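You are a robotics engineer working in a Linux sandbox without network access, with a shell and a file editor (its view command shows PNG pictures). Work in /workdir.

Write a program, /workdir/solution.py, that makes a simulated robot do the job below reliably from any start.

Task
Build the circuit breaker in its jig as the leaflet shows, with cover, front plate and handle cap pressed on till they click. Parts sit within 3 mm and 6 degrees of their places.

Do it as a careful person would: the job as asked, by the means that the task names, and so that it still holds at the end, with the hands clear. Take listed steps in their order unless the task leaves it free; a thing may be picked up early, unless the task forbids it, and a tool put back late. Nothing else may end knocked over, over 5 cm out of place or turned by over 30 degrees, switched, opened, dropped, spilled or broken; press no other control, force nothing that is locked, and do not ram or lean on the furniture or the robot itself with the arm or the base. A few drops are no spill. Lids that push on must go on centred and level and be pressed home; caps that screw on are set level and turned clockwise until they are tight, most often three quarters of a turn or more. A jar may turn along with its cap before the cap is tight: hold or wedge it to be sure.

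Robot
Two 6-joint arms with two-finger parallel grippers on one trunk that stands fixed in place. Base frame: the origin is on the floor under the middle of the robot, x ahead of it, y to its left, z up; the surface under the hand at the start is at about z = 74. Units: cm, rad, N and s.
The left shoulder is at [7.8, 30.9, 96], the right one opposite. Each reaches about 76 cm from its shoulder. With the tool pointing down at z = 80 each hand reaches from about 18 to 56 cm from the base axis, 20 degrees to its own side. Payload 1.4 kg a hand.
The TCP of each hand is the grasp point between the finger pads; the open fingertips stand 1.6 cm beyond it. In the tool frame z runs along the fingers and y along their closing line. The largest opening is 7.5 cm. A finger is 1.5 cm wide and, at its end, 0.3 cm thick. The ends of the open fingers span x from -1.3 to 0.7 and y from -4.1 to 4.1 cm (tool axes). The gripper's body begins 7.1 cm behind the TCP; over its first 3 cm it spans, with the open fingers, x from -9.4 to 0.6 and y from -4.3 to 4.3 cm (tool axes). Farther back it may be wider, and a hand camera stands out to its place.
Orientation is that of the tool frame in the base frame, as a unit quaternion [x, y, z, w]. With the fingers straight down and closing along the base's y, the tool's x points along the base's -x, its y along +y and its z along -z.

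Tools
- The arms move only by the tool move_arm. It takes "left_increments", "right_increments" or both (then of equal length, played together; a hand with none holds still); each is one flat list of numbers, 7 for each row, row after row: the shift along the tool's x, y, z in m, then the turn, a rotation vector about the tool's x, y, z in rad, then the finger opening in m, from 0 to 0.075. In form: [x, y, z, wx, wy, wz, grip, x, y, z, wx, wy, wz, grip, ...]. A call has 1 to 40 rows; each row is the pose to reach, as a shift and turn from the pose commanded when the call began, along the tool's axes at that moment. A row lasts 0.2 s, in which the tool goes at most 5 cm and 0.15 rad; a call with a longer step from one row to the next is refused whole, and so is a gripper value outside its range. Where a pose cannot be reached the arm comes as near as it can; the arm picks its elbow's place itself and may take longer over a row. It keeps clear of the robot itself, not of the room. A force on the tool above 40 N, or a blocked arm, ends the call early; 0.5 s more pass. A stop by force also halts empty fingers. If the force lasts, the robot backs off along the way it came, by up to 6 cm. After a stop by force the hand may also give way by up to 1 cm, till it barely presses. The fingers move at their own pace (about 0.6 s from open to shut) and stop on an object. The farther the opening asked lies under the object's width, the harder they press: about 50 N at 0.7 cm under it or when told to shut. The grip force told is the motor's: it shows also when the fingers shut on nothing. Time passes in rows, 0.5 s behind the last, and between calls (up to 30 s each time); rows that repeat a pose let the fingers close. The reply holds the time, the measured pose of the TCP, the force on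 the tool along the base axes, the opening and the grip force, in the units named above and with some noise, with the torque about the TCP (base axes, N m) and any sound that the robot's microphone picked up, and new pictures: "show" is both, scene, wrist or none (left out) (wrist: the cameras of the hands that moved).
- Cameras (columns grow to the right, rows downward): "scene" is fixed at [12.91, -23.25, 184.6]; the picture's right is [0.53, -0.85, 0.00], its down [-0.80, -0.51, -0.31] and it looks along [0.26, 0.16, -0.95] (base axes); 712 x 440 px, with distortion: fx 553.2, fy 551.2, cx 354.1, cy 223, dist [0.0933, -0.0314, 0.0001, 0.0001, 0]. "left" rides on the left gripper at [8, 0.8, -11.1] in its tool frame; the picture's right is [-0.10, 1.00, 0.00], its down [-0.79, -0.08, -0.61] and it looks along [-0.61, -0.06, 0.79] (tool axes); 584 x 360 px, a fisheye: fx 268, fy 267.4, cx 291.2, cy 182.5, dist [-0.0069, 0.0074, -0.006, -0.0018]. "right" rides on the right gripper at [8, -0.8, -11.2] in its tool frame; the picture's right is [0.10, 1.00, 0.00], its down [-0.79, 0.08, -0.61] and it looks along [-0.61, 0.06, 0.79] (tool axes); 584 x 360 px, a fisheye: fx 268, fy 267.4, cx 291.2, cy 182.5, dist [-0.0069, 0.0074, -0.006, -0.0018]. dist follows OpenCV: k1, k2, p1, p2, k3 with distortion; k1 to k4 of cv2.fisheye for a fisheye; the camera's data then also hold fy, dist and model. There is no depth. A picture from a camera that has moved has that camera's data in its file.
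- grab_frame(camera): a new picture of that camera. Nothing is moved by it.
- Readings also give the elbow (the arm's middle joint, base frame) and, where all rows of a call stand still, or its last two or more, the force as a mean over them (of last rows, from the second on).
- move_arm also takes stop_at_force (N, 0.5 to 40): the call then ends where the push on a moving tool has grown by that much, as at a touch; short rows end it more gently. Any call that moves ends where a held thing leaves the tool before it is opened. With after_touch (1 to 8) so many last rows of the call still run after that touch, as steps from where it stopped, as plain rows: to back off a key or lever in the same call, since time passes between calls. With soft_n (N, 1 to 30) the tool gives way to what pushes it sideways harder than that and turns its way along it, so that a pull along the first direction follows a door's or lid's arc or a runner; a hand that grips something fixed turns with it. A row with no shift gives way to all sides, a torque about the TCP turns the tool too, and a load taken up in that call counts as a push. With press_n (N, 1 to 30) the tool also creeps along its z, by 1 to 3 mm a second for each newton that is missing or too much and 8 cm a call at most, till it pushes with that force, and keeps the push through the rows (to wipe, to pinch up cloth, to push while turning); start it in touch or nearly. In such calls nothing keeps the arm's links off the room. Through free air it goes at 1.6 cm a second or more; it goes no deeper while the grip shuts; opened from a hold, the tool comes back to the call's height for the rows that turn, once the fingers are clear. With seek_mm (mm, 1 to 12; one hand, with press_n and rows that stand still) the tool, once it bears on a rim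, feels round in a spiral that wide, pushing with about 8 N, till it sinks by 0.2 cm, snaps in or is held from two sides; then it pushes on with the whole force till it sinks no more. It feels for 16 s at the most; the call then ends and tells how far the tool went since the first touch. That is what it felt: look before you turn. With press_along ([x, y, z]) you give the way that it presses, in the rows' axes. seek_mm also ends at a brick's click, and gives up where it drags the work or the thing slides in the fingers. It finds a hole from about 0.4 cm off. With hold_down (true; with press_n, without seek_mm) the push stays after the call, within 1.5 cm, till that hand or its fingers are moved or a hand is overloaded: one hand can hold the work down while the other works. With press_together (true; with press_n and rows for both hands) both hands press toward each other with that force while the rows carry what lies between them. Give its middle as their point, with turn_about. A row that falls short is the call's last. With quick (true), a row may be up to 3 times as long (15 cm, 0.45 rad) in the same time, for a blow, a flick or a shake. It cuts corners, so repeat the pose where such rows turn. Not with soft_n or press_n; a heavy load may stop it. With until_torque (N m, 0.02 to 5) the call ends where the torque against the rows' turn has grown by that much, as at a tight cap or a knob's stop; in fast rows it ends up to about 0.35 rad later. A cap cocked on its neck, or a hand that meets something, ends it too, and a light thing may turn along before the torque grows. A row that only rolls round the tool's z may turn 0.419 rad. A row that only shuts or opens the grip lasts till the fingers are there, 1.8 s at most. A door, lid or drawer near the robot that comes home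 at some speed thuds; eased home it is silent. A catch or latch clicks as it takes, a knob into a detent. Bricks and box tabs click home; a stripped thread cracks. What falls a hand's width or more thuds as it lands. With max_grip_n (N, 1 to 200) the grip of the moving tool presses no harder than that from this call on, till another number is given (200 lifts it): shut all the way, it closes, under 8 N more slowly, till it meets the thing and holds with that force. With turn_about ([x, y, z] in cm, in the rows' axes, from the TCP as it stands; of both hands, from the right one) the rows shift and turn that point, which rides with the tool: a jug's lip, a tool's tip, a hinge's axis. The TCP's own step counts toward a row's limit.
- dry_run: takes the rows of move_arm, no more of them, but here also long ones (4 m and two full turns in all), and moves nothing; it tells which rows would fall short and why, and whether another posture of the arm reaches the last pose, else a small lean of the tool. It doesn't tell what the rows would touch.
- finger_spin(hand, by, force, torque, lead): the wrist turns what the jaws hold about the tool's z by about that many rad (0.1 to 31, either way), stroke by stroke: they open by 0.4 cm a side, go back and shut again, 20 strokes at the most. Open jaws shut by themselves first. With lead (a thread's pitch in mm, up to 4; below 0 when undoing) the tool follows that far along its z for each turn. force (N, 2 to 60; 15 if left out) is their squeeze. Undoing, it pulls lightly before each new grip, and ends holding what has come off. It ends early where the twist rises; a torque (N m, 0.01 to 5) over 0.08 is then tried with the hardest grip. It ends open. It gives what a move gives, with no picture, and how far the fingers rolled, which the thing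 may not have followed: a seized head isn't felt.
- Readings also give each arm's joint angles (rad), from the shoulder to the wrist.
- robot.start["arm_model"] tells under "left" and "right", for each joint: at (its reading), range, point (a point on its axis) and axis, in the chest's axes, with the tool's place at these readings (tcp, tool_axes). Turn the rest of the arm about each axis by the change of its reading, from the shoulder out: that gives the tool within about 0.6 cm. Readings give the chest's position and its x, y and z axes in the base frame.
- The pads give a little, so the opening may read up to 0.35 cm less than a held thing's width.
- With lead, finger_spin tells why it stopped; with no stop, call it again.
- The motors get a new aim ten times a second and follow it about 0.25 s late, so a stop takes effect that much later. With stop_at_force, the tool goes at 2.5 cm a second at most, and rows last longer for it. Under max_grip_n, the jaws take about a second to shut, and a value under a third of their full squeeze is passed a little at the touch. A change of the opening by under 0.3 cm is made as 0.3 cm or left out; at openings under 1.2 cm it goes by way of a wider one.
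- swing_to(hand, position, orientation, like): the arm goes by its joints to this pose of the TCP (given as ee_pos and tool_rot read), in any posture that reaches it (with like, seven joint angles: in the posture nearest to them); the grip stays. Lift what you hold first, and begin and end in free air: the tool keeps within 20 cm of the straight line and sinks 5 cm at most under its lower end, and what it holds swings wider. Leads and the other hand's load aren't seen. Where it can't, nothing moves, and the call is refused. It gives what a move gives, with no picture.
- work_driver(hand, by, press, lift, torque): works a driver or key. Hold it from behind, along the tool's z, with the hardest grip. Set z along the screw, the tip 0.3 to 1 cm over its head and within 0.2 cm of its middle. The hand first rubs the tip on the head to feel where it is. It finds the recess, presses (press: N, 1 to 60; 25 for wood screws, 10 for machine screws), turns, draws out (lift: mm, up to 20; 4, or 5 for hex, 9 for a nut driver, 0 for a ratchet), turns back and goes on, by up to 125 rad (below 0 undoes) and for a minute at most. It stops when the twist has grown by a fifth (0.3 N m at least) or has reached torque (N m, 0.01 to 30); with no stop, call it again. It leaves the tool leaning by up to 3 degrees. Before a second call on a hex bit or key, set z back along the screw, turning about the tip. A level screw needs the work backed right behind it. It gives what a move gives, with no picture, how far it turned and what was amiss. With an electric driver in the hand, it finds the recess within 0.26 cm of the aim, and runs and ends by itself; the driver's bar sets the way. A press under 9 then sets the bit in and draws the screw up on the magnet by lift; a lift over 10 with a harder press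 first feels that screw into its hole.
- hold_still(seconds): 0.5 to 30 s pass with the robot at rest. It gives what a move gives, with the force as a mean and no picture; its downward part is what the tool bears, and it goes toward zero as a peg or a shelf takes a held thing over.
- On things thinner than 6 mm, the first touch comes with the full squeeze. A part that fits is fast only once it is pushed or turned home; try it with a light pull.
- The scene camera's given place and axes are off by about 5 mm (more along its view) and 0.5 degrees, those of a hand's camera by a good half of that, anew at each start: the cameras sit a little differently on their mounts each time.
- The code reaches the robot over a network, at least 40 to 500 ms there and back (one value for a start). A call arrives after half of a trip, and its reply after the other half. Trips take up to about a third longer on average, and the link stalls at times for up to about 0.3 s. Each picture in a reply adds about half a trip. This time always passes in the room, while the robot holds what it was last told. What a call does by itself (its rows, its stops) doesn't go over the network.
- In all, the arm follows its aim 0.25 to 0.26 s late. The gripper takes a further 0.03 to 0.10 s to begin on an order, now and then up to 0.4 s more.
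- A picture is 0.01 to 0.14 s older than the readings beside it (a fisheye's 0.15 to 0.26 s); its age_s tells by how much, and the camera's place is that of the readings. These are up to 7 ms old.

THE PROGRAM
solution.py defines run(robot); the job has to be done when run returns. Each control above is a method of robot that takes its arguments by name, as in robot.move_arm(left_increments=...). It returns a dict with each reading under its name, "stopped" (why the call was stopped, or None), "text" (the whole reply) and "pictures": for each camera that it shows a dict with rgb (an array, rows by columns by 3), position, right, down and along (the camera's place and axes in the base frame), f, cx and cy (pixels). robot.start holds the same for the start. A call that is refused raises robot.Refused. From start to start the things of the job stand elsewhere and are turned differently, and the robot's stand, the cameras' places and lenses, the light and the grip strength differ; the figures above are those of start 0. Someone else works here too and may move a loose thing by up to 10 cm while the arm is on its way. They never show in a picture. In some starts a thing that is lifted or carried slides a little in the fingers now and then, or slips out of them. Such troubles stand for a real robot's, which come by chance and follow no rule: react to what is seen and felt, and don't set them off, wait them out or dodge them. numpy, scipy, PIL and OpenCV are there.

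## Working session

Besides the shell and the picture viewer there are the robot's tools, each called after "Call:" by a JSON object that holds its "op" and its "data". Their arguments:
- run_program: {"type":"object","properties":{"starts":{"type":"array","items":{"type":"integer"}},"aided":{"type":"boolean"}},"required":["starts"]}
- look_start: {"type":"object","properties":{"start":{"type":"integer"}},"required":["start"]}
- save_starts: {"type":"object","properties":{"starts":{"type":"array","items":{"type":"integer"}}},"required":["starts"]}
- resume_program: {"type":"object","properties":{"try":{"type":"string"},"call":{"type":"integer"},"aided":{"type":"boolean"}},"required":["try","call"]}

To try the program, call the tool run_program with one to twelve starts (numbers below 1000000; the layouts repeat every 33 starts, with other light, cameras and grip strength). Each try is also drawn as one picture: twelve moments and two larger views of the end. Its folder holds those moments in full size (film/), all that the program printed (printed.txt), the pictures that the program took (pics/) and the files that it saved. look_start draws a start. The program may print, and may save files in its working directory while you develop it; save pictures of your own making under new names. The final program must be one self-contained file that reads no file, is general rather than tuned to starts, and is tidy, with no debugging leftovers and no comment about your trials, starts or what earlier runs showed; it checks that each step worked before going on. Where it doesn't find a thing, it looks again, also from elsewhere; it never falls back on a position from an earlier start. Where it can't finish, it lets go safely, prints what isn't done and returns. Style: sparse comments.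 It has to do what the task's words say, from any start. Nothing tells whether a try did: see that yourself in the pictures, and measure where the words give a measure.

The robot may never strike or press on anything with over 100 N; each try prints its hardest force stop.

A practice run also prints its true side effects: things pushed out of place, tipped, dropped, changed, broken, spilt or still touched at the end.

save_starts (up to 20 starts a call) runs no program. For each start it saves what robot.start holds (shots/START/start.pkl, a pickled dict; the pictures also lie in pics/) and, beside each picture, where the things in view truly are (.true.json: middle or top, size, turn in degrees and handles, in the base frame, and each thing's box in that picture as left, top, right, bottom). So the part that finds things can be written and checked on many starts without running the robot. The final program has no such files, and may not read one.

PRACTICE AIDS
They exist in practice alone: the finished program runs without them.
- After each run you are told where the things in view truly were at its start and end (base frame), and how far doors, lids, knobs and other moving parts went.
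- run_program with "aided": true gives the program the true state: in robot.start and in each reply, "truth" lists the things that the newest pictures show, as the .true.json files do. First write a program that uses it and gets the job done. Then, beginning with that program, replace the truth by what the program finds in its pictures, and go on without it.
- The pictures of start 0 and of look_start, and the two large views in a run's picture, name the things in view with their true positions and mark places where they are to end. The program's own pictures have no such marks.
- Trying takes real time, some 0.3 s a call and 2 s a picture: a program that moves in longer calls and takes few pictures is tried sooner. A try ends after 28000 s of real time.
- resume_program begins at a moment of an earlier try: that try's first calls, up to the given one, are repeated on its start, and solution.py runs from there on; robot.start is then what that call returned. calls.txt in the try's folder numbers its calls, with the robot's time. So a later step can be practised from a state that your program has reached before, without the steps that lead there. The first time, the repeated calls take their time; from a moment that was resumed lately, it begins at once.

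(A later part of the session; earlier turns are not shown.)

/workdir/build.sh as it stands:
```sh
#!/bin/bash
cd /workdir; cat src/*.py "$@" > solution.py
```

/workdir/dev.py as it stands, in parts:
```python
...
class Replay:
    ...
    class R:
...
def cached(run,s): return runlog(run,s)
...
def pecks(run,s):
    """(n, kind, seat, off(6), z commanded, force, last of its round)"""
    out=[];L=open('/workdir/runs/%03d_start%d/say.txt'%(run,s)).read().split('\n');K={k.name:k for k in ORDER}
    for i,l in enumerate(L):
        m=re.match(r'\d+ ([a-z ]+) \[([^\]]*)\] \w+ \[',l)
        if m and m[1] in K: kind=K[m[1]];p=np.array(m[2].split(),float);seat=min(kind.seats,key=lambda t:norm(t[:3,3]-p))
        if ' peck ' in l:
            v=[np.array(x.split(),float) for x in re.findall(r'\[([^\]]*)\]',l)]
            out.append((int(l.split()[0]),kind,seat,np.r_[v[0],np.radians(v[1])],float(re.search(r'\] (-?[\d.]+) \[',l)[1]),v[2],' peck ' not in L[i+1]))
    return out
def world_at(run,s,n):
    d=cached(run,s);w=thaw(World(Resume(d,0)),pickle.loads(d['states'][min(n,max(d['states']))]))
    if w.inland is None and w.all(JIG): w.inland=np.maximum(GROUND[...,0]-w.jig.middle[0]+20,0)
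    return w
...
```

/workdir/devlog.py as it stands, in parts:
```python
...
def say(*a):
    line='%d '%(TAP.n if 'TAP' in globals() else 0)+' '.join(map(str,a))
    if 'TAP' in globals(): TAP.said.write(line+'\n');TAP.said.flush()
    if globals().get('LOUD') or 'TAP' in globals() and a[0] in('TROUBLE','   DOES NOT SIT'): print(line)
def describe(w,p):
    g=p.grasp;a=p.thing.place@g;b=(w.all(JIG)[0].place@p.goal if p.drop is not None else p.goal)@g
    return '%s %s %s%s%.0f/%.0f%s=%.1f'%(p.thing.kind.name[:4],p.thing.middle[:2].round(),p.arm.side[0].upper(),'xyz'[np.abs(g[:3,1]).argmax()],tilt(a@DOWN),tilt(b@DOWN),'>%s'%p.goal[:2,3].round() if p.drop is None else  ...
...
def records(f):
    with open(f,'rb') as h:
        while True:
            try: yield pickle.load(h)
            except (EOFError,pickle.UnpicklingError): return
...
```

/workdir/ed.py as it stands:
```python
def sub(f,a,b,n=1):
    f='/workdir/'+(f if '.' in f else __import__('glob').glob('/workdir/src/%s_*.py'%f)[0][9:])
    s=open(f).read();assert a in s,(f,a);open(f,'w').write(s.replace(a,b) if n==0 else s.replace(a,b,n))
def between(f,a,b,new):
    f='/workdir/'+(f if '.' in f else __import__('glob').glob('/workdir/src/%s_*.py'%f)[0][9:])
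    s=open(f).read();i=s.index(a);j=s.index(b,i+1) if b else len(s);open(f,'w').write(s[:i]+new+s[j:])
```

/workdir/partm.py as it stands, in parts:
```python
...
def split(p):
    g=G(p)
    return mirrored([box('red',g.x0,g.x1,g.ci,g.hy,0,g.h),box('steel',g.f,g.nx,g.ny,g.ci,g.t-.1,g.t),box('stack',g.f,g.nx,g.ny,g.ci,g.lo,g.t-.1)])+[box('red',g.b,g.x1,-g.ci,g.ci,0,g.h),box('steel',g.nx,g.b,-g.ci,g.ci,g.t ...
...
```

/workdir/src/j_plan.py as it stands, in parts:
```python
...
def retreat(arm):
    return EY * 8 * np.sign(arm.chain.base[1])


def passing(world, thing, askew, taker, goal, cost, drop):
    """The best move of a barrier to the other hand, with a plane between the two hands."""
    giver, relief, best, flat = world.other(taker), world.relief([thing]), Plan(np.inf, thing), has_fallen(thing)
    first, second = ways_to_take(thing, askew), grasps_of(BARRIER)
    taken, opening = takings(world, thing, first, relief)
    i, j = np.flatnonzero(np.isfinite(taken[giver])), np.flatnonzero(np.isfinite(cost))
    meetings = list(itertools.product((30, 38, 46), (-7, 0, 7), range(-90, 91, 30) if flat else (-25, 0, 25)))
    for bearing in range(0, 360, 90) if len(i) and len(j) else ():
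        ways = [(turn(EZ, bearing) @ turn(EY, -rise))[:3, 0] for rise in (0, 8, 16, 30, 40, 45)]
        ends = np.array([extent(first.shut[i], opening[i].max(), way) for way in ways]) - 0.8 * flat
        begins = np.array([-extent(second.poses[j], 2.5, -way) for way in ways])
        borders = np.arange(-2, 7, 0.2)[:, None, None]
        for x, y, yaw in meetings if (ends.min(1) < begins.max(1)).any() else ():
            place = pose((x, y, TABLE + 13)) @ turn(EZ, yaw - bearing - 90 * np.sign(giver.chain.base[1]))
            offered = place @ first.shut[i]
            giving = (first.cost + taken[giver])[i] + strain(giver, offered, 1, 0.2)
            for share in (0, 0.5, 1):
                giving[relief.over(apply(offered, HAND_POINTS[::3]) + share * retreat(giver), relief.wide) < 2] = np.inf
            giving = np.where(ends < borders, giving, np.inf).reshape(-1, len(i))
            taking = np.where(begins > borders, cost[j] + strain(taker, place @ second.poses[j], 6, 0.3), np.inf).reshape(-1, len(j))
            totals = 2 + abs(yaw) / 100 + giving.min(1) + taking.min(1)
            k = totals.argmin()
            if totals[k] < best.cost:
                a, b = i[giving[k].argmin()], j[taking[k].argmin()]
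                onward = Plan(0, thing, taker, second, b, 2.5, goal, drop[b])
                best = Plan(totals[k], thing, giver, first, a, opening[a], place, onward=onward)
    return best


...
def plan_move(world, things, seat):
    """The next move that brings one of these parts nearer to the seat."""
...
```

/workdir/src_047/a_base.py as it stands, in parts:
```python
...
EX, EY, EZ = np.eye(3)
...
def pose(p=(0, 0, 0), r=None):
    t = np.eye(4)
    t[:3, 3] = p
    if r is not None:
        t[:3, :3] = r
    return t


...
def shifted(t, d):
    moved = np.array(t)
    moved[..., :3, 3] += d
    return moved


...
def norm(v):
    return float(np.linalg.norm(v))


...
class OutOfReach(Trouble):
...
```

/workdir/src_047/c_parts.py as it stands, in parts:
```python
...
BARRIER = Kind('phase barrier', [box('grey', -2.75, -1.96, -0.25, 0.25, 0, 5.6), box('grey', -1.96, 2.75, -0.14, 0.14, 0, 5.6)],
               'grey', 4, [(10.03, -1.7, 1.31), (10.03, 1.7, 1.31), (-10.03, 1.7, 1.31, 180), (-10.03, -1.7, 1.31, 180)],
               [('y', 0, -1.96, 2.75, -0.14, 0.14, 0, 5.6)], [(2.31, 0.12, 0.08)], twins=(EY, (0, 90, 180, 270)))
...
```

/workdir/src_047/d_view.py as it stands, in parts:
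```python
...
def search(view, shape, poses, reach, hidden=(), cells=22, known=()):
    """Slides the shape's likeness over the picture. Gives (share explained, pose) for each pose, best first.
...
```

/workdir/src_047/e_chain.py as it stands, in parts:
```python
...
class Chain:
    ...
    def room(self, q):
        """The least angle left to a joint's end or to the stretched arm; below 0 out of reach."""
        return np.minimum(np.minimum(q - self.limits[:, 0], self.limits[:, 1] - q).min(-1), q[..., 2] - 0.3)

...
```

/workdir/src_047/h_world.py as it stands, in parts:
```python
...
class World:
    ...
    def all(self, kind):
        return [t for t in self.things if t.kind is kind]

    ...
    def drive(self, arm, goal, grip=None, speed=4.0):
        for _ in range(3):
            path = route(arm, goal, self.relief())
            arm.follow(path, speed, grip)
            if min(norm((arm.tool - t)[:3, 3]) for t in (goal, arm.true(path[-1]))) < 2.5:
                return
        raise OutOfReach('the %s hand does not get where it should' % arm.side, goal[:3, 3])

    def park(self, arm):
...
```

```bash
cd /workdir && timeout 200 ./py <<'E' 2>&1 | tail -70
import dev;from dev import *;dev.LOUD=False
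import pickle
recs=list(records('runs/048_start218/log.stream'))
lg={r[1]:r[2] for r in recs if r[0]=='log'}
for n in (652,653,654,655,656,657,659,660,661,668):
    name,kw,r=lg[n]
    if name!='move_arm': continue
    k=list(kw)[0];R=np.reshape(kw[k],(-1,7))
    print(n,k,len(R),R[0]*100,R[-1]*100,r['stopped'],r['left_joint angles'],r['left_ee_pos'],r['left_wrist_force'],r['left_moment'],r['time_s'])
    print('    ',[l[:260] for l in r['text'].split('\n') if not re.match(r'(left|right)_|chest|time_s',l)])
E
```

```text
652 left_increments 31 [-0.33  0.65 -3.42 -0.79 -1.08  0.27  0.  ] [ -3.29 -13.78 -22.81 168.68  30.54  42.6    0.  ] None [0.368, 1.025, 0.0, 1.463, -1.443, 0.431, 2.054] [48.97, -4.57, 101.16] [-0.4, -0.6, 2.3] [0.14, 0.31, 0.04] 1562.4
     ['left hand out of reach, approached as far as the arm can: row 28 (row 28: joint 4, 6 at its end (1 is at the shoulder); short by 4.0 cm and 0.122 rad)', "left joints allow a turn about the tool's z of: [1.571, 0.0]"]
653 left_increments 7 [-1.95 -2.4   1.11  5.3  -9.99 -0.43  0.  ] [ 1.63  2.8  -1.29 -6.52  9.41 -3.48  0.  ] None [0.368, 1.052, 0.0, 1.463, -1.452, 0.314, 2.061] [47.35, -4.14, 98.92] [0.5, -0.8, 0.8] [0.11, 0.29, 0.03] 1564.5
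     ["left joints allow a turn about the tool's z of: [1.745, 0.0]"]
654 left_increments 6 [-1.97 -3.27  1.4   6.14 -9.66  0.89  0.  ] [ 0.  0. -0.  0.  0.  0.  0.] None [0.368, 1.049, 0.0, 1.461, -1.452, 0.314, 2.049] [47.38, -4.2, 99.01] [0.4, -2.3, 1.4] [0.08, 0.29, 0.0] 1566.3
     ["left joints allow a turn about the tool's z of: [1.745, 0.0]"]
655 left_increments 23 [-1.47 -2.07  1.35  3.36 -6.4  -0.25  0.  ] [  17.14    1.97   -4.92 -165.41   59.75   39.11    0.  ] None [0.822, 0.604, 0.0, 1.203, 1.37, 1.562, 0.119] [30.68, 2.42, 93.96] [-1.1, 0.3, -1.7] [-0.03, -0.02, 0.03] 1571.5
     ["left joints allow a turn about the tool's z of: [2.269, -1.92]"]
656 left_increments 2 [-0.04  0.33  0.23  0.08 -0.16 -1.    0.  ] [-0.04  0.33  0.23  0.08 -0.16 -1.    0.  ] None [0.82, 0.604, 0.0, 1.204, 1.368, 1.564, 0.113] [30.8, 2.5, 93.97] [1.3, -1.8, 0.6] [-0.02, 0.01, -0.02] 1572.5
     ["left joints allow a turn about the tool's z of: [2.269, -1.92]"]
657 left_increments 2 [-0.   -0.17 -0.01 -0.04 -0.02  0.5   0.  ] [-0.   -0.17 -0.01 -0.04 -0.02  0.5   0.  ] None [0.822, 0.602, 0.0, 1.204, 1.368, 1.566, 0.113] [30.75, 2.45, 93.99] [1.4, -1.5, -0.8] [0.01, 0.03, -0.01] 1573.5
     ["left joints allow a turn about the tool's z of: [2.269, -1.92]"]
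659 left_increments 13 [-1.26 -0.63 -1.05  2.   -2.8  -6.7   0.  ] [  -0.99   -2.26    4.34   -9.17  -15.99 -105.51    0.  ] None [0.855, 0.48, 0.0, 1.534, 1.086, 1.723, 1.192] [29.94, 0.1, 89.81] [1.9, -1.9, 0.7] [0.03, 0.03, -0.01] 1577.0
     ["left joints allow a turn about the tool's z of: [3.316, -0.698]"]
660 left_increments 6 [-0.91 -2.81 -2.27  5.54  1.48 -9.15  0.  ] [-0.31  0.21  0.07 -0.18  0.09  0.22  0.  ] None [0.853, 0.48, 0.0, 1.527, 1.1, 1.726, 1.194] [30.02, 0.26, 89.97] [1.5, -2.7, 1.3] [0.04, 0.07, -0.01] 1578.8
     ["left joints allow a turn about the tool's z of: [3.316, -0.698]"]
661 left_increments 6 [-0.57 -2.96 -2.49  5.23  1.31 -9.2   0.  ] [0. 0. 0. 0. 0. 0. 0.] None [0.852, 0.483, 0.0, 1.525, 1.094, 1.721, 1.194] [30.09, 0.15, 89.94] [1.9, -1.8, 0.1] [0.0, 0.07, 0.04] 1580.7
     ["left joints allow a turn about the tool's z of: [3.316, -0.698]"]
668 left_increments 6 [-1.96 -2.97  1.36  6.19 -9.8   1.3   0.  ] [ 0.11  0.2  -0.03 -0.13 -0.07 -0.19  0.  ] None [0.367, 1.047, 0.0, 1.466, -1.452, 0.314, 2.049] [47.33, -4.11, 98.99] [0.5, -1.2, 1.8] [0.09, 0.3, 0.0] 1597.1
     ["left joints allow a turn about the tool's z of: [1.745, 0.0]"]
```

```bash
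cd /workdir && python3 - <<'E'
from ed import *
sub('j',"""def passing(world""","""def can_withdraw(arm, tool):
    way = [shifted(tool @ pose(EZ * -back), retreat(arm) * share) for back in (0, 5) for share in (0, 0.5, 1)]
    return arm.room(np.array(way)).min() > -0.1


def passing(world""")
sub('j',"""            if totals[k] < best.cost:
                a, b = i[giving[k].argmin()], j[taking[k].argmin()]
""","""            a, b = i[giving[k].argmin()], j[taking[k].argmin()]
            if totals[k] < best.cost and can_withdraw(giver, place @ first.shut[a]):
""")
sub('h',"""                return
        raise OutOfReach('the %s hand does not""","""                return
            if norm(arm.force) < 8:  # nothing holds it back, so it is where it has been told to be
                arm.command = arm.reading
        raise OutOfReach('the %s hand does not""")
E
grep -H ' then phas' runs/04[67]_*/say.txt | cut -c1-150 | sed 's/runs.//;s/.say.txt//' | awk '{print $1,$9,$10,$11,$12,$13,$14,$15,$16,$17,$18}' | head -40
```

```text
046_start193:526 24.] Ly50/50>[38. 7.]=8.3 then phas [47. 24.] Ry40/40=0.0  
046_start193:559 23.] Ly50/50>[38. 7.]=8.3 then phas [49. 23.] Ry40/40=0.0  
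046_start195:475 18.] Ly50/50>[38. 7.]=8.2 then phas [49. 18.] Ry40/40=0.0  
046_start197:572 31.] Ly40/40>[38. 7.]=9.9 then phas [51. 31.] Ry45/45=0.0  
046_start197:608 30.] Ly45/45>[30. 0.]=12.2 then phas [53. 30.] Ry45/45=0.0  
047_start218:556 7.] Lx14/105>[30. -7.]=6.5 then phas [48. 7.] Ry90/10=0.0  
047_start220:589 29.] Ly50/50>[38. 7.]=8.3 then phas [46. 29.] Ry40/40=0.0  
047_start226:624 24.] Ly50/50>[38. 7.]=8.3 then phas [47. 24.] Ry40/40=0.0  
047_start226:656 23.] Ly50/50>[38. 7.]=8.3 then phas [50. 23.] Ry40/40=0.0  
```

```bash
cd /workdir && timeout 570 ./py <<'E' 2>&1 | tail -40
import dev;from dev import *;dev.LOUD=False
import glob,time
for f in sorted(glob.glob('runs/04[67]_*/say.txt')):
    run,s=map(int,re.search(r'(\d+)_start(\d+)',f).groups())
    L=[l for l in open(f) if ' then phas' in l]
    for l in L:
        n=int(l.split()[0]);p=np.array(re.search(r'\[([^\]]*)\]',l)[1].split(),float);seat=min(BARRIER.seats,key=lambda t:norm(t[:3,3]-p))
        w=world_at(run,s,n)
        if any(a.held for a in w.arms): continue
        t0=time.time();plan=plan_move(w,[t for t in w.all(BARRIER) if t.host is not w.jig],seat)
        extra=''
        if plan.onward:
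            o=plan.onward;extra='wait room %.2f'%o.arm.room(shifted(plan.goal@o.grasp,EZ*6-retreat(plan.arm)))
        print(s,n,l[l.index('] phas')+2:].strip().replace('phas ',''),'|',describe(w,plan).replace('phas ',''),extra,'%.0fs'%(time.time()-t0),flush=True)
    cached.cache_clear()
E
```

```text
193 526 [47. 24.] Ly50/50>[38.  7.]=8.3 then [47. 24.] Ry40/40=0.0 | [47. 24.] Ly50/50>[38.  7.]=8.3 then [47. 24.] Ry40/40=0.0 wait room 0.67 12s
193 559 [49. 23.] Ly50/50>[38.  7.]=8.3 then [49. 23.] Ry40/40=0.0 | [49. 23.] Ly50/50>[38.  7.]=8.3 then [49. 23.] Ry40/40=0.0 wait room 0.67 7s
195 475 [49. 18.] Ly50/50>[38.  7.]=8.2 then [49. 18.] Ry40/40=0.0 | [49. 18.] Ly50/50>[38.  7.]=8.2 then [49. 18.] Ry40/40=0.0 wait room 0.74 7s
197 572 [51. 31.] Ly40/40>[38.  7.]=9.9 then [51. 31.] Ry45/45=0.0 | [51. 31.] Ly40/40>[38.  7.]=9.9 then [51. 31.] Ry45/45=0.0 wait room 0.64 8s
197 608 [53. 30.] Ly45/45>[30.  0.]=12.2 then [53. 30.] Ry45/45=0.0 | [53. 30.] Ly45/45>[30.  0.]=12.2 then [53. 30.] Ry45/45=0.0 wait room 0.60 5s
218 556 [48.  7.] Lx14/105>[30. -7.]=6.5 then [48.  7.] Ry90/10=0.0 | [48.  7.] Lx3/90>[46.  0.]=12.1 then [48.  7.] Ry90/20d0.0=0.0 wait room 0.22 1s
220 589 [46. 29.] Ly50/50>[38.  7.]=8.3 then [46. 29.] Ry40/40=0.0 | [46. 29.] Ly50/50>[38.  7.]=8.3 then [46. 29.] Ry40/40=0.0 wait room 0.71 11s
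226 624 [47. 24.] Ly50/50>[38.  7.]=8.3 then [47. 24.] Ry40/40=0.0 | [47. 24.] Ly50/50>[38.  7.]=8.3 then [47. 24.] Ry40/40=0.0 wait room 0.67 10s
226 656 [50. 23.] Ly50/50>[38.  7.]=8.3 then [50. 23.] Ry40/40=0.0 | [50. 23.] Ly50/50>[38.  7.]=8.3 then [50. 23.] Ry40/40=0.0 wait room 0.67 7s
```

```bash
cd /workdir && ./build.sh devlog.py; echo "047_start218 556" > resume.txt
```

```text
(no output)
```

Call:
{"op": "resume_program", "data": {"try": "047_start218", "call": 556}}

```text
start 218: the program ran to its end; ended at 2181 s after 280 calls; force stops 0; side effects: none; picture: runs/049_start218/film.png
truly, at the start (base frame, cm): fixed contact middle [59.9, -2.8, 75.7], turned -58.0 degrees; splitter pack middle [30.2, -0.5, 76.0], turned 11.0 degrees; trip unit middle [54.9, -48.0, 76.2], turned -55.0 degrees; fixed contact middle [53.3, 13.3, 75.7], turned -102.0 degrees; splitter pack middle [31.0, 27.2, 76.0], turned -65.0 degrees; trip unit middle [58.6, -30.7, 76.2], turned -113.0 degrees; fixed contact middle [51.1, 39.5, 75.7], turned -36.0 degrees; splitter pack middle [54.8, 24.0, 76.0], turned -86.0 degrees; trip unit middle [58.8, -24.5, 76.2], turned 71.0 degrees; contact crossbar middle [31.3, 39.5, 75.3], turned 117.0 degrees; toggle mechanism middle [36.2, 13.2, 77.8], turned -44.0 degrees; alarm switch middle [47.4, -37.6, 75.1], turned -82.0 degrees; shunt release middle [57.9, -10.8, 75.1], turned -91.0 degrees; phase barrier middle [41.1, 29.0, 77.3], turned 0.0 degrees; phase barrier middle [43.7, 29.0, 77.3], turned 0.0 degrees; phase barrier middle [46.3, 29.0, 77.3], turned 0.0 degrees
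truly, at the end (base frame, cm): fixed contact middle [50.2, -8.5, 77.0], turned -90.0 degrees; trip unit middle [39.6, -8.4, 77.5], turned -89.0 degrees; fixed contact middle [50.2, -5.0, 77.0], turned -90.0 degrees; trip unit middle [39.6, -5.0, 77.5], turned -90.0 degrees; fixed contact middle [50.2, -1.6, 77.0], turned -90.0 degrees; trip unit middle [39.6, -1.7, 77.5], turned -90.0 degrees; phase barrier middle [35.0, -3.4, 78.0], turned 90.0 degrees; phase barrier middle [55.1, -3.3, 78.0], turned -90.0 degrees; phase barrier middle [35.0, -6.7, 78.0], turned 90.0 degrees; phase barrier middle [55.1, -6.8, 78.0], turned -90.0 degrees; vented cover middle [45.0, -5.0, 79.3], turned -90.0 degrees; front plate middle [45.0, -5.0, 81.1], turned -89.0 degrees; handle cap middle [44.9, -5.1, 83.1], turned 90.0 degrees
resumed 047_start218 556
580 TROUBLE the phase barrier slipped out of the fingers
606 TROUBLE the fingers missed the phase barrier
627 TROUBLE the phase barrier is not in its place
651 TROUBLE the fingers do not get down round the phase barrier
675 TROUBLE the fingers do not get down round the phase barrier
696 TROUBLE the fingers do not get down round the phase barrier
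719 TROUBLE the fingers do not get down round the phase barrier
741 TROUBLE the fingers do not get down round the phase barrier
763 TROUBLE the fingers do not get down round the phase barrier
783 TROUBLE the fingers do not get down round the phase barrier
The circuit breaker is built.
calls 836 pictures 86 real 884 cpu 225 MB 229
```

```bash
cd /workdir && ls && ls runs | tail -20 && cat resume.txt; diff -r src src_047 | head -80
```

```text
an1.py
ba.py
batt.py
bdata.py
bend.py
bend2.pkl
bend2.py
bplan.py
brief.py
bside.py
bstat.py
build.sh
cal37.pkl
crops.py
dev.py
devlog.py
e1.py
ed.py
fake.py
final.py
fit2.py
fit3.py
fit4.py
fit5.py
fit6.py
fit7.py
fit_finger.pkl
fitfinger.py
fitpart.py
fk2.py
fkfit.py
fuse1.py
fuse2.py
geo.py
jigm.py
old
only.py
only2.py
p1.py
p2.py
p3.py
partm.py
pics
py
redo.py
resume.txt
runs
shots
shrink.py
sight.pkl
slam0.py
solution.py
src
src_016
src_017
src_018
src_020
src_021
src_023
src_025
src_026
src_028
src_029
src_038
src_041
src_045
src_046
src_047
start0
stat_end.py
stat_sight.py
stats1.py
stock
strays.py
stress.py
stress2.py
swell.pkl
t1.py
t10.py
t11.py
t12.py
t13.py
t14.py
t15.py
t16.py
t17.py
t18.py
t19.py
t2.py
t20.py
t21.py
t22.py
t23.py
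t24.py
t25.py
t26.py
t27.py
t28.pkl
t28.py
t29.pkl
t29.py
t3.py
t30.pkl
t30.py
t31.py
t31.txt
t4.py
t40.py
t41.py
t42.py
t43.py
t44.py
t45.py
t46.py
t47.py
t48.py
t49.py
t5.py
t50.pkl
t50.py
t51.py
t6.py
t60.pkl
t60.py
t61.py
t7.py
t8.py
t9.py
tidy.py
tidy_038.py
tidy_044.py
tones.py
v
x1.py
x2.py
x3.py
x4.py
x5.py
x6.py
xlib.py
046_start199
046_start212
046_start213
046_start214
046_start215
046_start216
047_start217
047_start218
047_start219
047_start220
047_start221
047_start222
047_start223
047_start224
047_start225
047_start226
047_start228
047_start229
048_start218
049_start218
047_start218 556
diff -r src/h_world.py src_047/h_world.py
152,153d151
<             if norm(arm.force) < 8:  # nothing holds it back, so it is where it has been told to be
<                 arm.command = arm.reading
diff -r src/j_plan.py src_047/j_plan.py
94c94
<         super().__init__(BARRIER, poses, poses, 5.5, 5.5, 0, np.arange(len(poses)))
---
>         super().__init__(BARRIER, np.vstack([poses, CAPSIZE @ poses]), np.vstack([poses, poses]), 5.5, 5.5, 0, np.arange(2 * len(poses)))
331,335d330
< def can_withdraw(arm, tool):
<     way = [shifted(tool @ pose(EZ * -back), retreat(arm) * share) for back in (0, 5) for share in (0, 0.5, 1)]
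<     return arm.room(np.array(way)).min() > -0.1
< 
< 
358,359c353,354
<             a, b = i[giving[k].argmin()], j[taking[k].argmin()]
<             if totals[k] < best.cost and can_withdraw(giver, place @ first.shut[a]):
---
>             if totals[k] < best.cost:
>                 a, b = i[giving[k].argmin()], j[taking[k].argmin()]
```

```bash
cd /workdir && rm -f resume.txt && cp -r src src_050 && python3 final.py solution.py; cp solution.py tidy_050.py; wc solution.py; grep -n "open(\|say(\|mark(\|# dev\|resume\|truth\|pickle\|imwrite" solution.py | head; python3 -c "import solution; print('imports ok')"; for d in runs/047_start* runs/044_start*; do echo "$d $(stat -c '%w' $d | cut -c12-19) $(stat -c '%y' $d/printed.txt | cut -c12-19) $(wc -l < $d/calls.txt)"; done
```

```text
unused in lying {'rest'}
undefined set()
lines 2729 longest 141
  2728  18563 143465 solution.py
imports ok
runs/047_start217 14:13:20 14:40:55 550
runs/047_start218 14:14:12 14:48:35 685
runs/047_start219 14:14:12 14:55:46 884
runs/047_start220 14:13:50 14:52:24 695
runs/047_start221 14:14:18 14:41:01 487
runs/047_start222 14:13:20 14:47:34 630
runs/047_start223 14:13:20 14:42:21 494
runs/047_start224 14:13:20 14:41:20 495
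runs/047_start225 14:13:49 14:44:22 565
runs/047_start226 14:13:49 14:51:22 735
runs/047_start228 14:13:43 14:44:09 577
runs/047_start229 14:14:17 14:48:31 689
runs/044_start172 11:40:58 10:28:23 526
runs/044_start173 11:40:58 10:37:59 672
runs/044_start174 11:40:58 10:36:54 676
runs/044_start175 11:40:58 10:28:59 540
runs/044_start176 11:40:58 10:29:21 509
runs/044_start177 11:40:58 10:31:51 600
runs/044_start178 11:40:58 10:19:43 247
runs/044_start179 11:40:58 10:24:36 443
runs/044_start180 11:40:58 10:35:21 617
runs/044_start181 11:40:58 10:32:24 547
runs/044_start182 11:40:58 10:29:54 560
runs/044_start183 11:40:58 10:30:12 535
```

```bash
cd /workdir && stat -c '%w | %y' tidy_050.py; for r in 038 044 045 046 047; do python3 - <<E
import glob,os,time
ds=sorted(glob.glob('runs/${r}_start*'))
a=[];b=[]
for d in ds:
    ts=[os.path.getmtime(f) for f in glob.glob(d+'/**/*',recursive=True) if os.path.isfile(f)]
    a.append(min(ts));b.append(os.path.getmtime(d+'/printed.txt'))
t0=min(a)
print('${r}',len(ds),time.strftime('%d %H:%M',time.gmtime(t0)),'first',[round((x-t0)/60) for x in a],'end',[round((x-t0)/60) for x in b])
E
done
```

```text
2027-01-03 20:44:03.768348135 +0000 | 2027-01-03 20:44:03.774041765 +0000
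038 12 01 00:00 first [0, 0, 0, 0, 0, 0, 0, 0, 0, 0, 0, 0] end [29982519, 29982522, 29982521, 29982517, 29982519, 29982519, 29982533, 29982519, 29982526, 29982513, 29982521, 29982518]
044 12 01 00:00 first [0, 0, 0, 0, 0, 0, 0, 0, 0, 0, 0, 0] end [29982868, 29982878, 29982877, 29982869, 29982869, 29982872, 29982860, 29982865, 29982875, 29982872, 29982870, 29982870]
045 10 01 00:00 first [0, 0, 0, 0, 0, 0, 0, 0, 0, 0] end [29982974, 29983008, 29982964, 29982979, 29982973, 29982964, 29982971, 29982965, 29982969, 29982964]
046 12 01 00:00 first [0, 0, 0, 0, 0, 0, 0, 0, 0, 0, 0, 0] end [29983055, 29983047, 29983048, 29983077, 29983066, 29983060, 29983057, 29983041, 29983048, 29983060, 29983051, 29983051]
047 12 01 00:00 first [0, 0, 0, 0, 0, 0, 0, 0, 0, 0, 0, 0] end [29983121, 29983129, 29983136, 29983132, 29983121, 29983128, 29983122, 29983121, 29983124, 29983131, 29983124, 29983129]
```

```bash
cd /workdir && for r in 038 045 046 047; do echo "$r src $(stat -c '%w' src_$r | cut -c9-19) / $(stat -c '%y' src_$r | cut -c9-19) ends: $(for d in runs/${r}_start*; do stat -c '%y' $d/printed.txt | cut -c12-16; done | sort | tr '\n' ' ')"; done; echo "044 $(stat -c '%y' tidy_044.py | cut -c9-19) ends: $(for d in runs/044_start*; do stat -c '%y' $d/printed.txt | cut -c12-16; done | sort | tr '\n' ' ')"; stat -c '%y %n' runs/048_start218/printed.txt runs/049_start218/printed.txt; ps aux --sort=-%cpu | head -5 | cut -c1-150
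```

```text
038 src 03 11:40:47 / 03 11:40:47 ends: 04:33 04:36 04:38 04:38 04:38 04:38 04:38 04:40 04:40 04:42 04:45 04:53 
045 src 03 11:42:57 / 03 11:42:57 ends: 12:03 12:04 12:04 12:04 12:08 12:10 12:12 12:14 12:19 12:47 
046 src 03 12:55:55 / 03 12:55:55 ends: 13:21 13:26 13:27 13:27 13:30 13:31 13:34 13:37 13:39 13:40 13:45 13:56 
047 src 03 14:12:28 / 03 14:12:28 ends: 14:40 14:41 14:41 14:42 14:44 14:44 14:47 14:48 14:48 14:51 14:52 14:55 
044 03 09:58:07 ends: 10:19 10:24 10:28 10:28 10:29 10:29 10:30 10:31 10:32 10:35 10:36 10:37 
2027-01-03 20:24:27.788298534 +0000 runs/048_start218/printed.txt
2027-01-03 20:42:04.980343125 +0000 runs/049_start218/printed.txt
USER       PID %CPU %MEM    VSZ   RSS TTY      STAT START   TIME COMMAND
root         1  0.3  0.3  65344 13232 ?        S<Ll 11:38   1:47 /process_api --firecracker-init --addr 0.0.0.0:2024 --max-ws-buffer-size 32768 --bloc
root      7440  0.2  0.0      0     0 ?        I    19:57   0:06 [kdamond.0]
root      7591  0.0  0.0      0     0 ?        I    20:22   0:00 [kworker/0:2-events]
```

Call:
{"op": "run_program", "data": {"starts": [227,230,231,232,233]}}

```text
start 227: the program ran to its end; ended at 1361 s after 510 calls; force stops 0; side effects: none; picture: runs/050_start227/film.png
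truly, at the start (base frame, cm): fixed contact middle [53.1, 20.7, 75.7], turned 122.0 degrees; splitter pack middle [30.0, 20.7, 76.0], turned 75.0 degrees; trip unit middle [32.0, 12.3, 76.2], turned -11.0 degrees; fixed contact middle [29.9, 0.0, 75.7], turned 106.0 degrees; splitter pack middle [61.8, -6.3, 76.0], turned 165.0 degrees; trip unit middle [60.6, 1.9, 76.2], turned -75.0 degrees; fixed contact middle [59.8, 12.2, 75.7], turned 4.0 degrees; splitter pack middle [34.6, 39.0, 76.0], turned -104.0 degrees; trip unit middle [48.5, -20.3, 76.2], turned 94.0 degrees; contact crossbar middle [41.4, 11.6, 75.3], turned 70.0 degrees; toggle mechanism middle [62.4, 18.8, 77.8], turned -4.0 degrees; alarm switch middle [56.8, -30.6, 75.1], turned -149.0 degrees; shunt release middle [49.3, -25.6, 75.1], turned 116.0 degrees; phase barrier middle [41.1, 29.0, 77.3], turned 0.0 degrees; phase barrier middle [43.7, 29.0, 77.3], turned 0.0 degrees; phase barrier middle [46.3, 29.0, 77.3], turned 0.0 degrees
truly, at the end (base frame, cm): fixed contact middle [50.2, -1.6, 77.0], turned -90.0 degrees; trip unit middle [39.6, -5.0, 77.5], turned -90.0 degrees; fixed contact middle [50.2, -5.0, 77.0], turned -90.0 degrees; trip unit middle [39.6, -8.4, 77.5], turned -90.0 degrees; fixed contact middle [50.2, -8.4, 77.0], turned -89.0 degrees; trip unit middle [39.6, -1.6, 77.5], turned -90.0 degrees; toggle mechanism middle [44.7, -5.0, 79.0], turned -90.0 degrees; phase barrier middle [55.1, -3.3, 78.0], turned -90.0 degrees; phase barrier middle [35.0, -3.3, 78.0], turned 90.0 degrees; phase barrier middle [35.0, -6.7, 78.0], turned 90.0 degrees; phase barrier middle [55.1, -6.7, 78.0], turned -90.0 degrees; vented cover middle [45.0, -5.0, 79.3], turned -90.0 degrees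; front plate middle [45.0, -5.0, 81.1], turned -90.0 degrees; handle cap middle [45.0, -5.0, 83.1], turned -89.0 degrees
The circuit breaker is built.

start 230: the program ran to its end; ended at 2193 s after 769 calls; force stops 0; side effects: none; picture: runs/050_start230/film.png
truly, at the start (base frame, cm): fixed contact middle [53.7, 34.9, 75.7], turned -94.0 degrees; splitter pack middle [39.8, -10.6, 76.0], turned -93.0 degrees; trip unit middle [68.2, -21.5, 76.2], turned -136.0 degrees; fixed contact middle [39.8, -4.3, 75.7], turned 143.0 degrees; splitter pack middle [55.0, 9.7, 76.0], turned 72.0 degrees; trip unit middle [60.8, -18.3, 76.2], turned -71.0 degrees; fixed contact middle [44.7, 14.4, 75.7], turned 120.0 degrees; splitter pack middle [66.0, 12.4, 76.0], turned -122.0 degrees; trip unit middle [41.4, -45.7, 76.2], turned -86.0 degrees; contact crossbar middle [44.5, 40.6, 75.3], turned 73.0 degrees; toggle mechanism middle [57.5, 17.5, 77.8], turned 146.0 degrees; alarm switch middle [47.5, -50.1, 75.1], turned -82.0 degrees; shunt release middle [55.7, -35.0, 75.1], turned 24.0 degrees; phase barrier middle [51.1, 29.0, 77.3], turned 0.0 degrees; phase barrier middle [53.7, 29.0, 77.3], turned 0.0 degrees; phase barrier middle [56.3, 29.0, 77.3], turned 0.0 degrees
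truly, at the end (base frame, cm): fixed contact middle [60.2, -1.6, 77.0], turned -89.0 degrees; trip unit middle [49.6, -8.3, 77.5], turned -90.0 degrees; fixed contact middle [60.2, -5.0, 77.0], turned -90.0 degrees; trip unit middle [49.6, -1.6, 77.5], turned -90.0 degrees; fixed contact middle [60.2, -8.4, 77.0], turned -90.0 degrees; trip unit middle [49.7, -5.0, 77.5], turned -90.0 degrees; toggle mechanism middle [54.9, -5.0, 79.0], turned -90.0 degrees; phase barrier middle [65.1, -6.7, 78.0], turned -90.0 degrees; phase barrier middle [65.1, -3.3, 78.0], turned -90.0 degrees; phase barrier middle [45.0, -3.3, 78.0], turned 90.0 degrees; phase barrier middle [45.0, -6.7, 78.0], turned 90.0 degrees; vented cover middle [55.0, -5.0, 79.3], turned -90.0 degrees; front plate middle [55.0, -5.0, 81.1], turned -90.0 degrees; handle cap middle [55.1, -5.0, 83.1], turned -90.0 degrees
The circuit breaker is built.

start 231: the program ran to its end; ended at 1502 s after 553 calls; force stops 0; side effects: none; picture: runs/050_start231/film.png
truly, at the start (base frame, cm): fixed contact middle [51.4, -14.5, 75.7], turned -91.0 degrees; splitter pack middle [59.3, -14.2, 76.0], turned -168.0 degrees; trip unit middle [57.8, -6.9, 76.2], turned -110.0 degrees; fixed contact middle [57.0, 8.5, 75.7], turned -5.0 degrees; splitter pack middle [31.7, 38.0, 76.0], turned 139.0 degrees; trip unit middle [54.4, -19.5, 76.2], turned 90.0 degrees; fixed contact middle [45.5, 9.6, 75.7], turned 72.0 degrees; splitter pack middle [40.3, 17.5, 76.0], turned 155.0 degrees; trip unit middle [57.3, -42.5, 76.2], turned -52.0 degrees; contact crossbar middle [41.8, 41.1, 75.3], turned 178.0 degrees; toggle mechanism middle [63.2, 14.4, 77.8], turned 11.0 degrees; alarm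 switch middle [54.7, -29.4, 75.1], turned 84.0 degrees; shunt release middle [39.7, -35.5, 75.1], turned 71.0 degrees; phase barrier middle [41.1, 29.0, 77.3], turned 0.0 degrees; phase barrier middle [43.7, 29.0, 77.3], turned 0.0 degrees; phase barrier middle [46.3, 29.0, 77.3], turned 0.0 degrees
truly, at the end (base frame, cm): fixed contact middle [50.2, -5.1, 77.0], turned -90.0 degrees; trip unit middle [39.6, -8.4, 77.5], turned -89.0 degrees; fixed contact middle [50.2, -8.5, 77.0], turned -90.0 degrees; trip unit middle [39.6, -1.7, 77.5], turned -90.0 degrees; fixed contact middle [50.2, -1.6, 77.0], turned -89.0 degrees; trip unit middle [39.5, -5.1, 77.5], turned -90.0 degrees; toggle mechanism middle [44.8, -5.0, 79.0], turned -90.0 degrees; phase barrier middle [35.0, -3.4, 78.0], turned 90.0 degrees; phase barrier middle [35.0, -6.7, 78.0], turned 90.0 degrees; phase barrier middle [55.1, -3.4, 78.0], turned -90.0 degrees; phase barrier middle [55.1, -6.8, 78.0], turned -90.0 degrees; vented cover middle [45.0, -5.0, 79.3], turned -90.0 degrees; front plate middle [45.0, -5.0, 81.1], turned -90.0 degrees; handle cap middle [45.0, -5.0, 83.1], turned 89.0 degrees
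The circuit breaker is built.

start 232: the program ran to its end; ended at 1525 s after 636 calls; force stops 0; side effects: none; picture: runs/050_start232/film.png
truly, at the start (base frame, cm): fixed contact middle [55.8, 11.8, 75.7], turned -24.0 degrees; splitter pack middle [38.9, 12.2, 76.0], turned 131.0 degrees; trip unit middle [47.1, -42.1, 76.2], turned -160.0 degrees; fixed contact middle [57.3, -3.7, 75.7], turned -61.0 degrees; splitter pack middle [44.4, 7.0, 76.0], turned -109.0 degrees; trip unit middle [28.5, -18.4, 76.2], turned 156.0 degrees; fixed contact middle [60.4, 23.4, 75.7], turned -97.0 degrees; splitter pack middle [34.0, 17.3, 76.0], turned -95.0 degrees; trip unit middle [53.7, -33.1, 76.2], turned -167.0 degrees; contact crossbar middle [32.2, -1.1, 75.3], turned -112.0 degrees; toggle mechanism middle [43.6, 26.6, 77.8], turned -58.0 degrees; alarm switch middle [26.4, -24.7, 75.1], turned -172.0 degrees; shunt release middle [59.1, -43.4, 75.1], turned -82.0 degrees; phase barrier middle [41.1, 19.0, 77.3], turned 0.0 degrees; phase barrier middle [43.7, 19.0, 77.3], turned 0.0 degrees; phase barrier middle [46.3, 19.0, 77.3], turned 0.0 degrees
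truly, at the end (base frame, cm): fixed contact middle [50.2, -18.4, 77.0], turned -90.0 degrees; trip unit middle [39.6, -15.1, 77.5], turned -90.0 degrees; fixed contact middle [50.2, -11.6, 77.0], turned -90.0 degrees; trip unit middle [39.6, -18.4, 77.5], turned -90.0 degrees; fixed contact middle [50.2, -15.0, 77.0], turned -90.0 degrees; trip unit middle [39.6, -11.6, 77.5], turned -90.0 degrees; toggle mechanism middle [44.7, -15.1, 79.0], turned -90.0 degrees; phase barrier middle [55.1, -16.7, 78.0], turned -90.0 degrees; phase barrier middle [55.1, -13.3, 78.0], turned -90.0 degrees; phase barrier middle [35.0, -16.8, 78.0], turned 90.0 degrees; phase barrier middle [35.0, -13.3, 78.0], turned 90.0 degrees; vented cover middle [45.0, -15.0, 79.3], turned -90.0 degrees; front plate middle [45.0, -15.0, 81.1], turned -89.0 degrees; handle cap middle [45.0, -15.1, 83.1], turned -90.0 degrees
The circuit breaker is built.

start 233: the program ran to its end; ended at 2450 s after 884 calls; force stops 0; side effects: none; picture: runs/050_start233/film.png
truly, at the start (base frame, cm): fixed contact middle [37.1, 32.1, 75.7], turned -166.0 degrees; splitter pack middle [58.7, 8.8, 76.0], turned 22.0 degrees; trip unit middle [67.8, 7.9, 76.2], turned -31.0 degrees; fixed contact middle [52.0, 3.0, 75.7], turned -28.0 degrees; splitter pack middle [40.5, 14.6, 76.0], turned -52.0 degrees; trip unit middle [62.9, -21.1, 76.2], turned 67.0 degrees; fixed contact middle [60.3, 34.2, 75.7], turned -162.0 degrees; splitter pack middle [34.5, 18.3, 76.0], turned -133.0 degrees; trip unit middle [60.0, -36.4, 76.2], turned 176.0 degrees; contact crossbar middle [38.9, 2.6, 75.3], turned -115.0 degrees; toggle mechanism middle [60.4, 17.6, 77.8], turned -171.0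 degrees; alarm switch middle [66.0, -13.4, 75.1], turned 92.0 degrees; shunt release middle [52.7, -27.6, 75.1], turned 91.0 degrees; phase barrier middle [46.1, 24.0, 77.3], turned 0.0 degrees; phase barrier middle [48.7, 24.0, 77.3], turned 0.0 degrees; phase barrier middle [51.3, 24.0, 77.3], turned 0.0 degrees
truly, at the end (base frame, cm): fixed contact middle [55.2, -6.5, 77.0], turned -90.0 degrees; trip unit middle [44.6, -13.4, 77.5], turned -90.0 degrees; fixed contact middle [55.2, -9.9, 77.0], turned -90.0 degrees; trip unit middle [44.6, -9.9, 77.5], turned -90.0 degrees; fixed contact middle [55.2, -13.4, 77.0], turned -90.0 degrees; trip unit middle [44.5, -6.6, 77.5], turned -90.0 degrees; phase barrier middle [60.1, -11.6, 78.0], turned -90.0 degrees; phase barrier middle [60.1, -8.2, 78.0], turned -90.0 degrees; phase barrier middle [40.0, -8.3, 78.0], turned 90.0 degrees; phase barrier middle [40.0, -11.7, 78.0], turned 90.0 degrees; vented cover middle [50.0, -10.0, 79.3], turned -90.0 degrees; front plate middle [50.0, -10.0, 81.1], turned -90.0 degrees; handle cap middle [50.0, -9.9, 83.1], turned 90.0 degrees
The circuit breaker is built.
```

```bash
cd /workdir && ls runs/050_start233 runs/050_start233/film && ls runs/050_start233/pics | wc -l && cat bend.py | head -40; for s in 227 230 231 232 233; do echo $s; cat runs/050_start$s/printed.txt | tail -3 | cut -c1-200; done
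```

```text
runs/050_start233:
calls.txt
film
film.png
pics
printed.txt
solution.py

runs/050_start233/film:
00_0s.png
01_63s.png
02_150s.png
03_249s.png
04_394s.png
05_548s.png
06_861s.png
07_1142s.png
08_1413s.png
09_1748s.png
10_2044s.png
11_2450s.png
452
import re,sys,glob,numpy as np
np.set_printoptions(precision=2,suppress=True,linewidth=170)
def vecs(l): return [np.array(v.split(),float) for v in re.findall(r'\[([^\]]*)\]',l)]
rows=[]
for f in sorted(sum([glob.glob('runs/%s_*/say.txt'%r) for r in sys.argv[1:]],[])):
    L=open(f).read().split('\n');cur=None;p=[];n=0
    for i,l in enumerate(L):
        if re.match(r'\d+ [a-z]',l): cur=l if 'phase barrier' in l else None;n=0;p=[]
        if not cur: continue
        if '   peck' in l: p.append(l)
        if '   aim' in l: n+=1;last=p;p=[]
        if '   end' in l:
            a,b=vecs(last[0]),vecs(last[-1]);lev=float(re.search(r'\] (-?[\d.]+) \[',last[-1])[1])
            after=[]
            for m in L[i+1:i+40]:
                if re.match(r'\d+ [a-z]',m): break
                if 'side sits' in m: after.append(m.split('sits')[1].strip())
                if 'DOES NOT' in m: after.append('NOT')
            arm=re.findall(r' ([LR])y\d+/(\d+)',cur)[-1]
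            print(f.split('/')[1][-3:],l.split()[0],arm[0]+arm[1],n,'z %.2f lev %.2f'%(b[0][2],lev),'drift',(b[0]-a[0])[:2],'F %.1f'%b[2][2],'end',vecs(l)[0],' '.join(after)[:60])
227
The circuit breaker is built.
230
The circuit breaker is built.
231
The circuit breaker is built.
232
The circuit breaker is built.
233
The circuit breaker is built.
```

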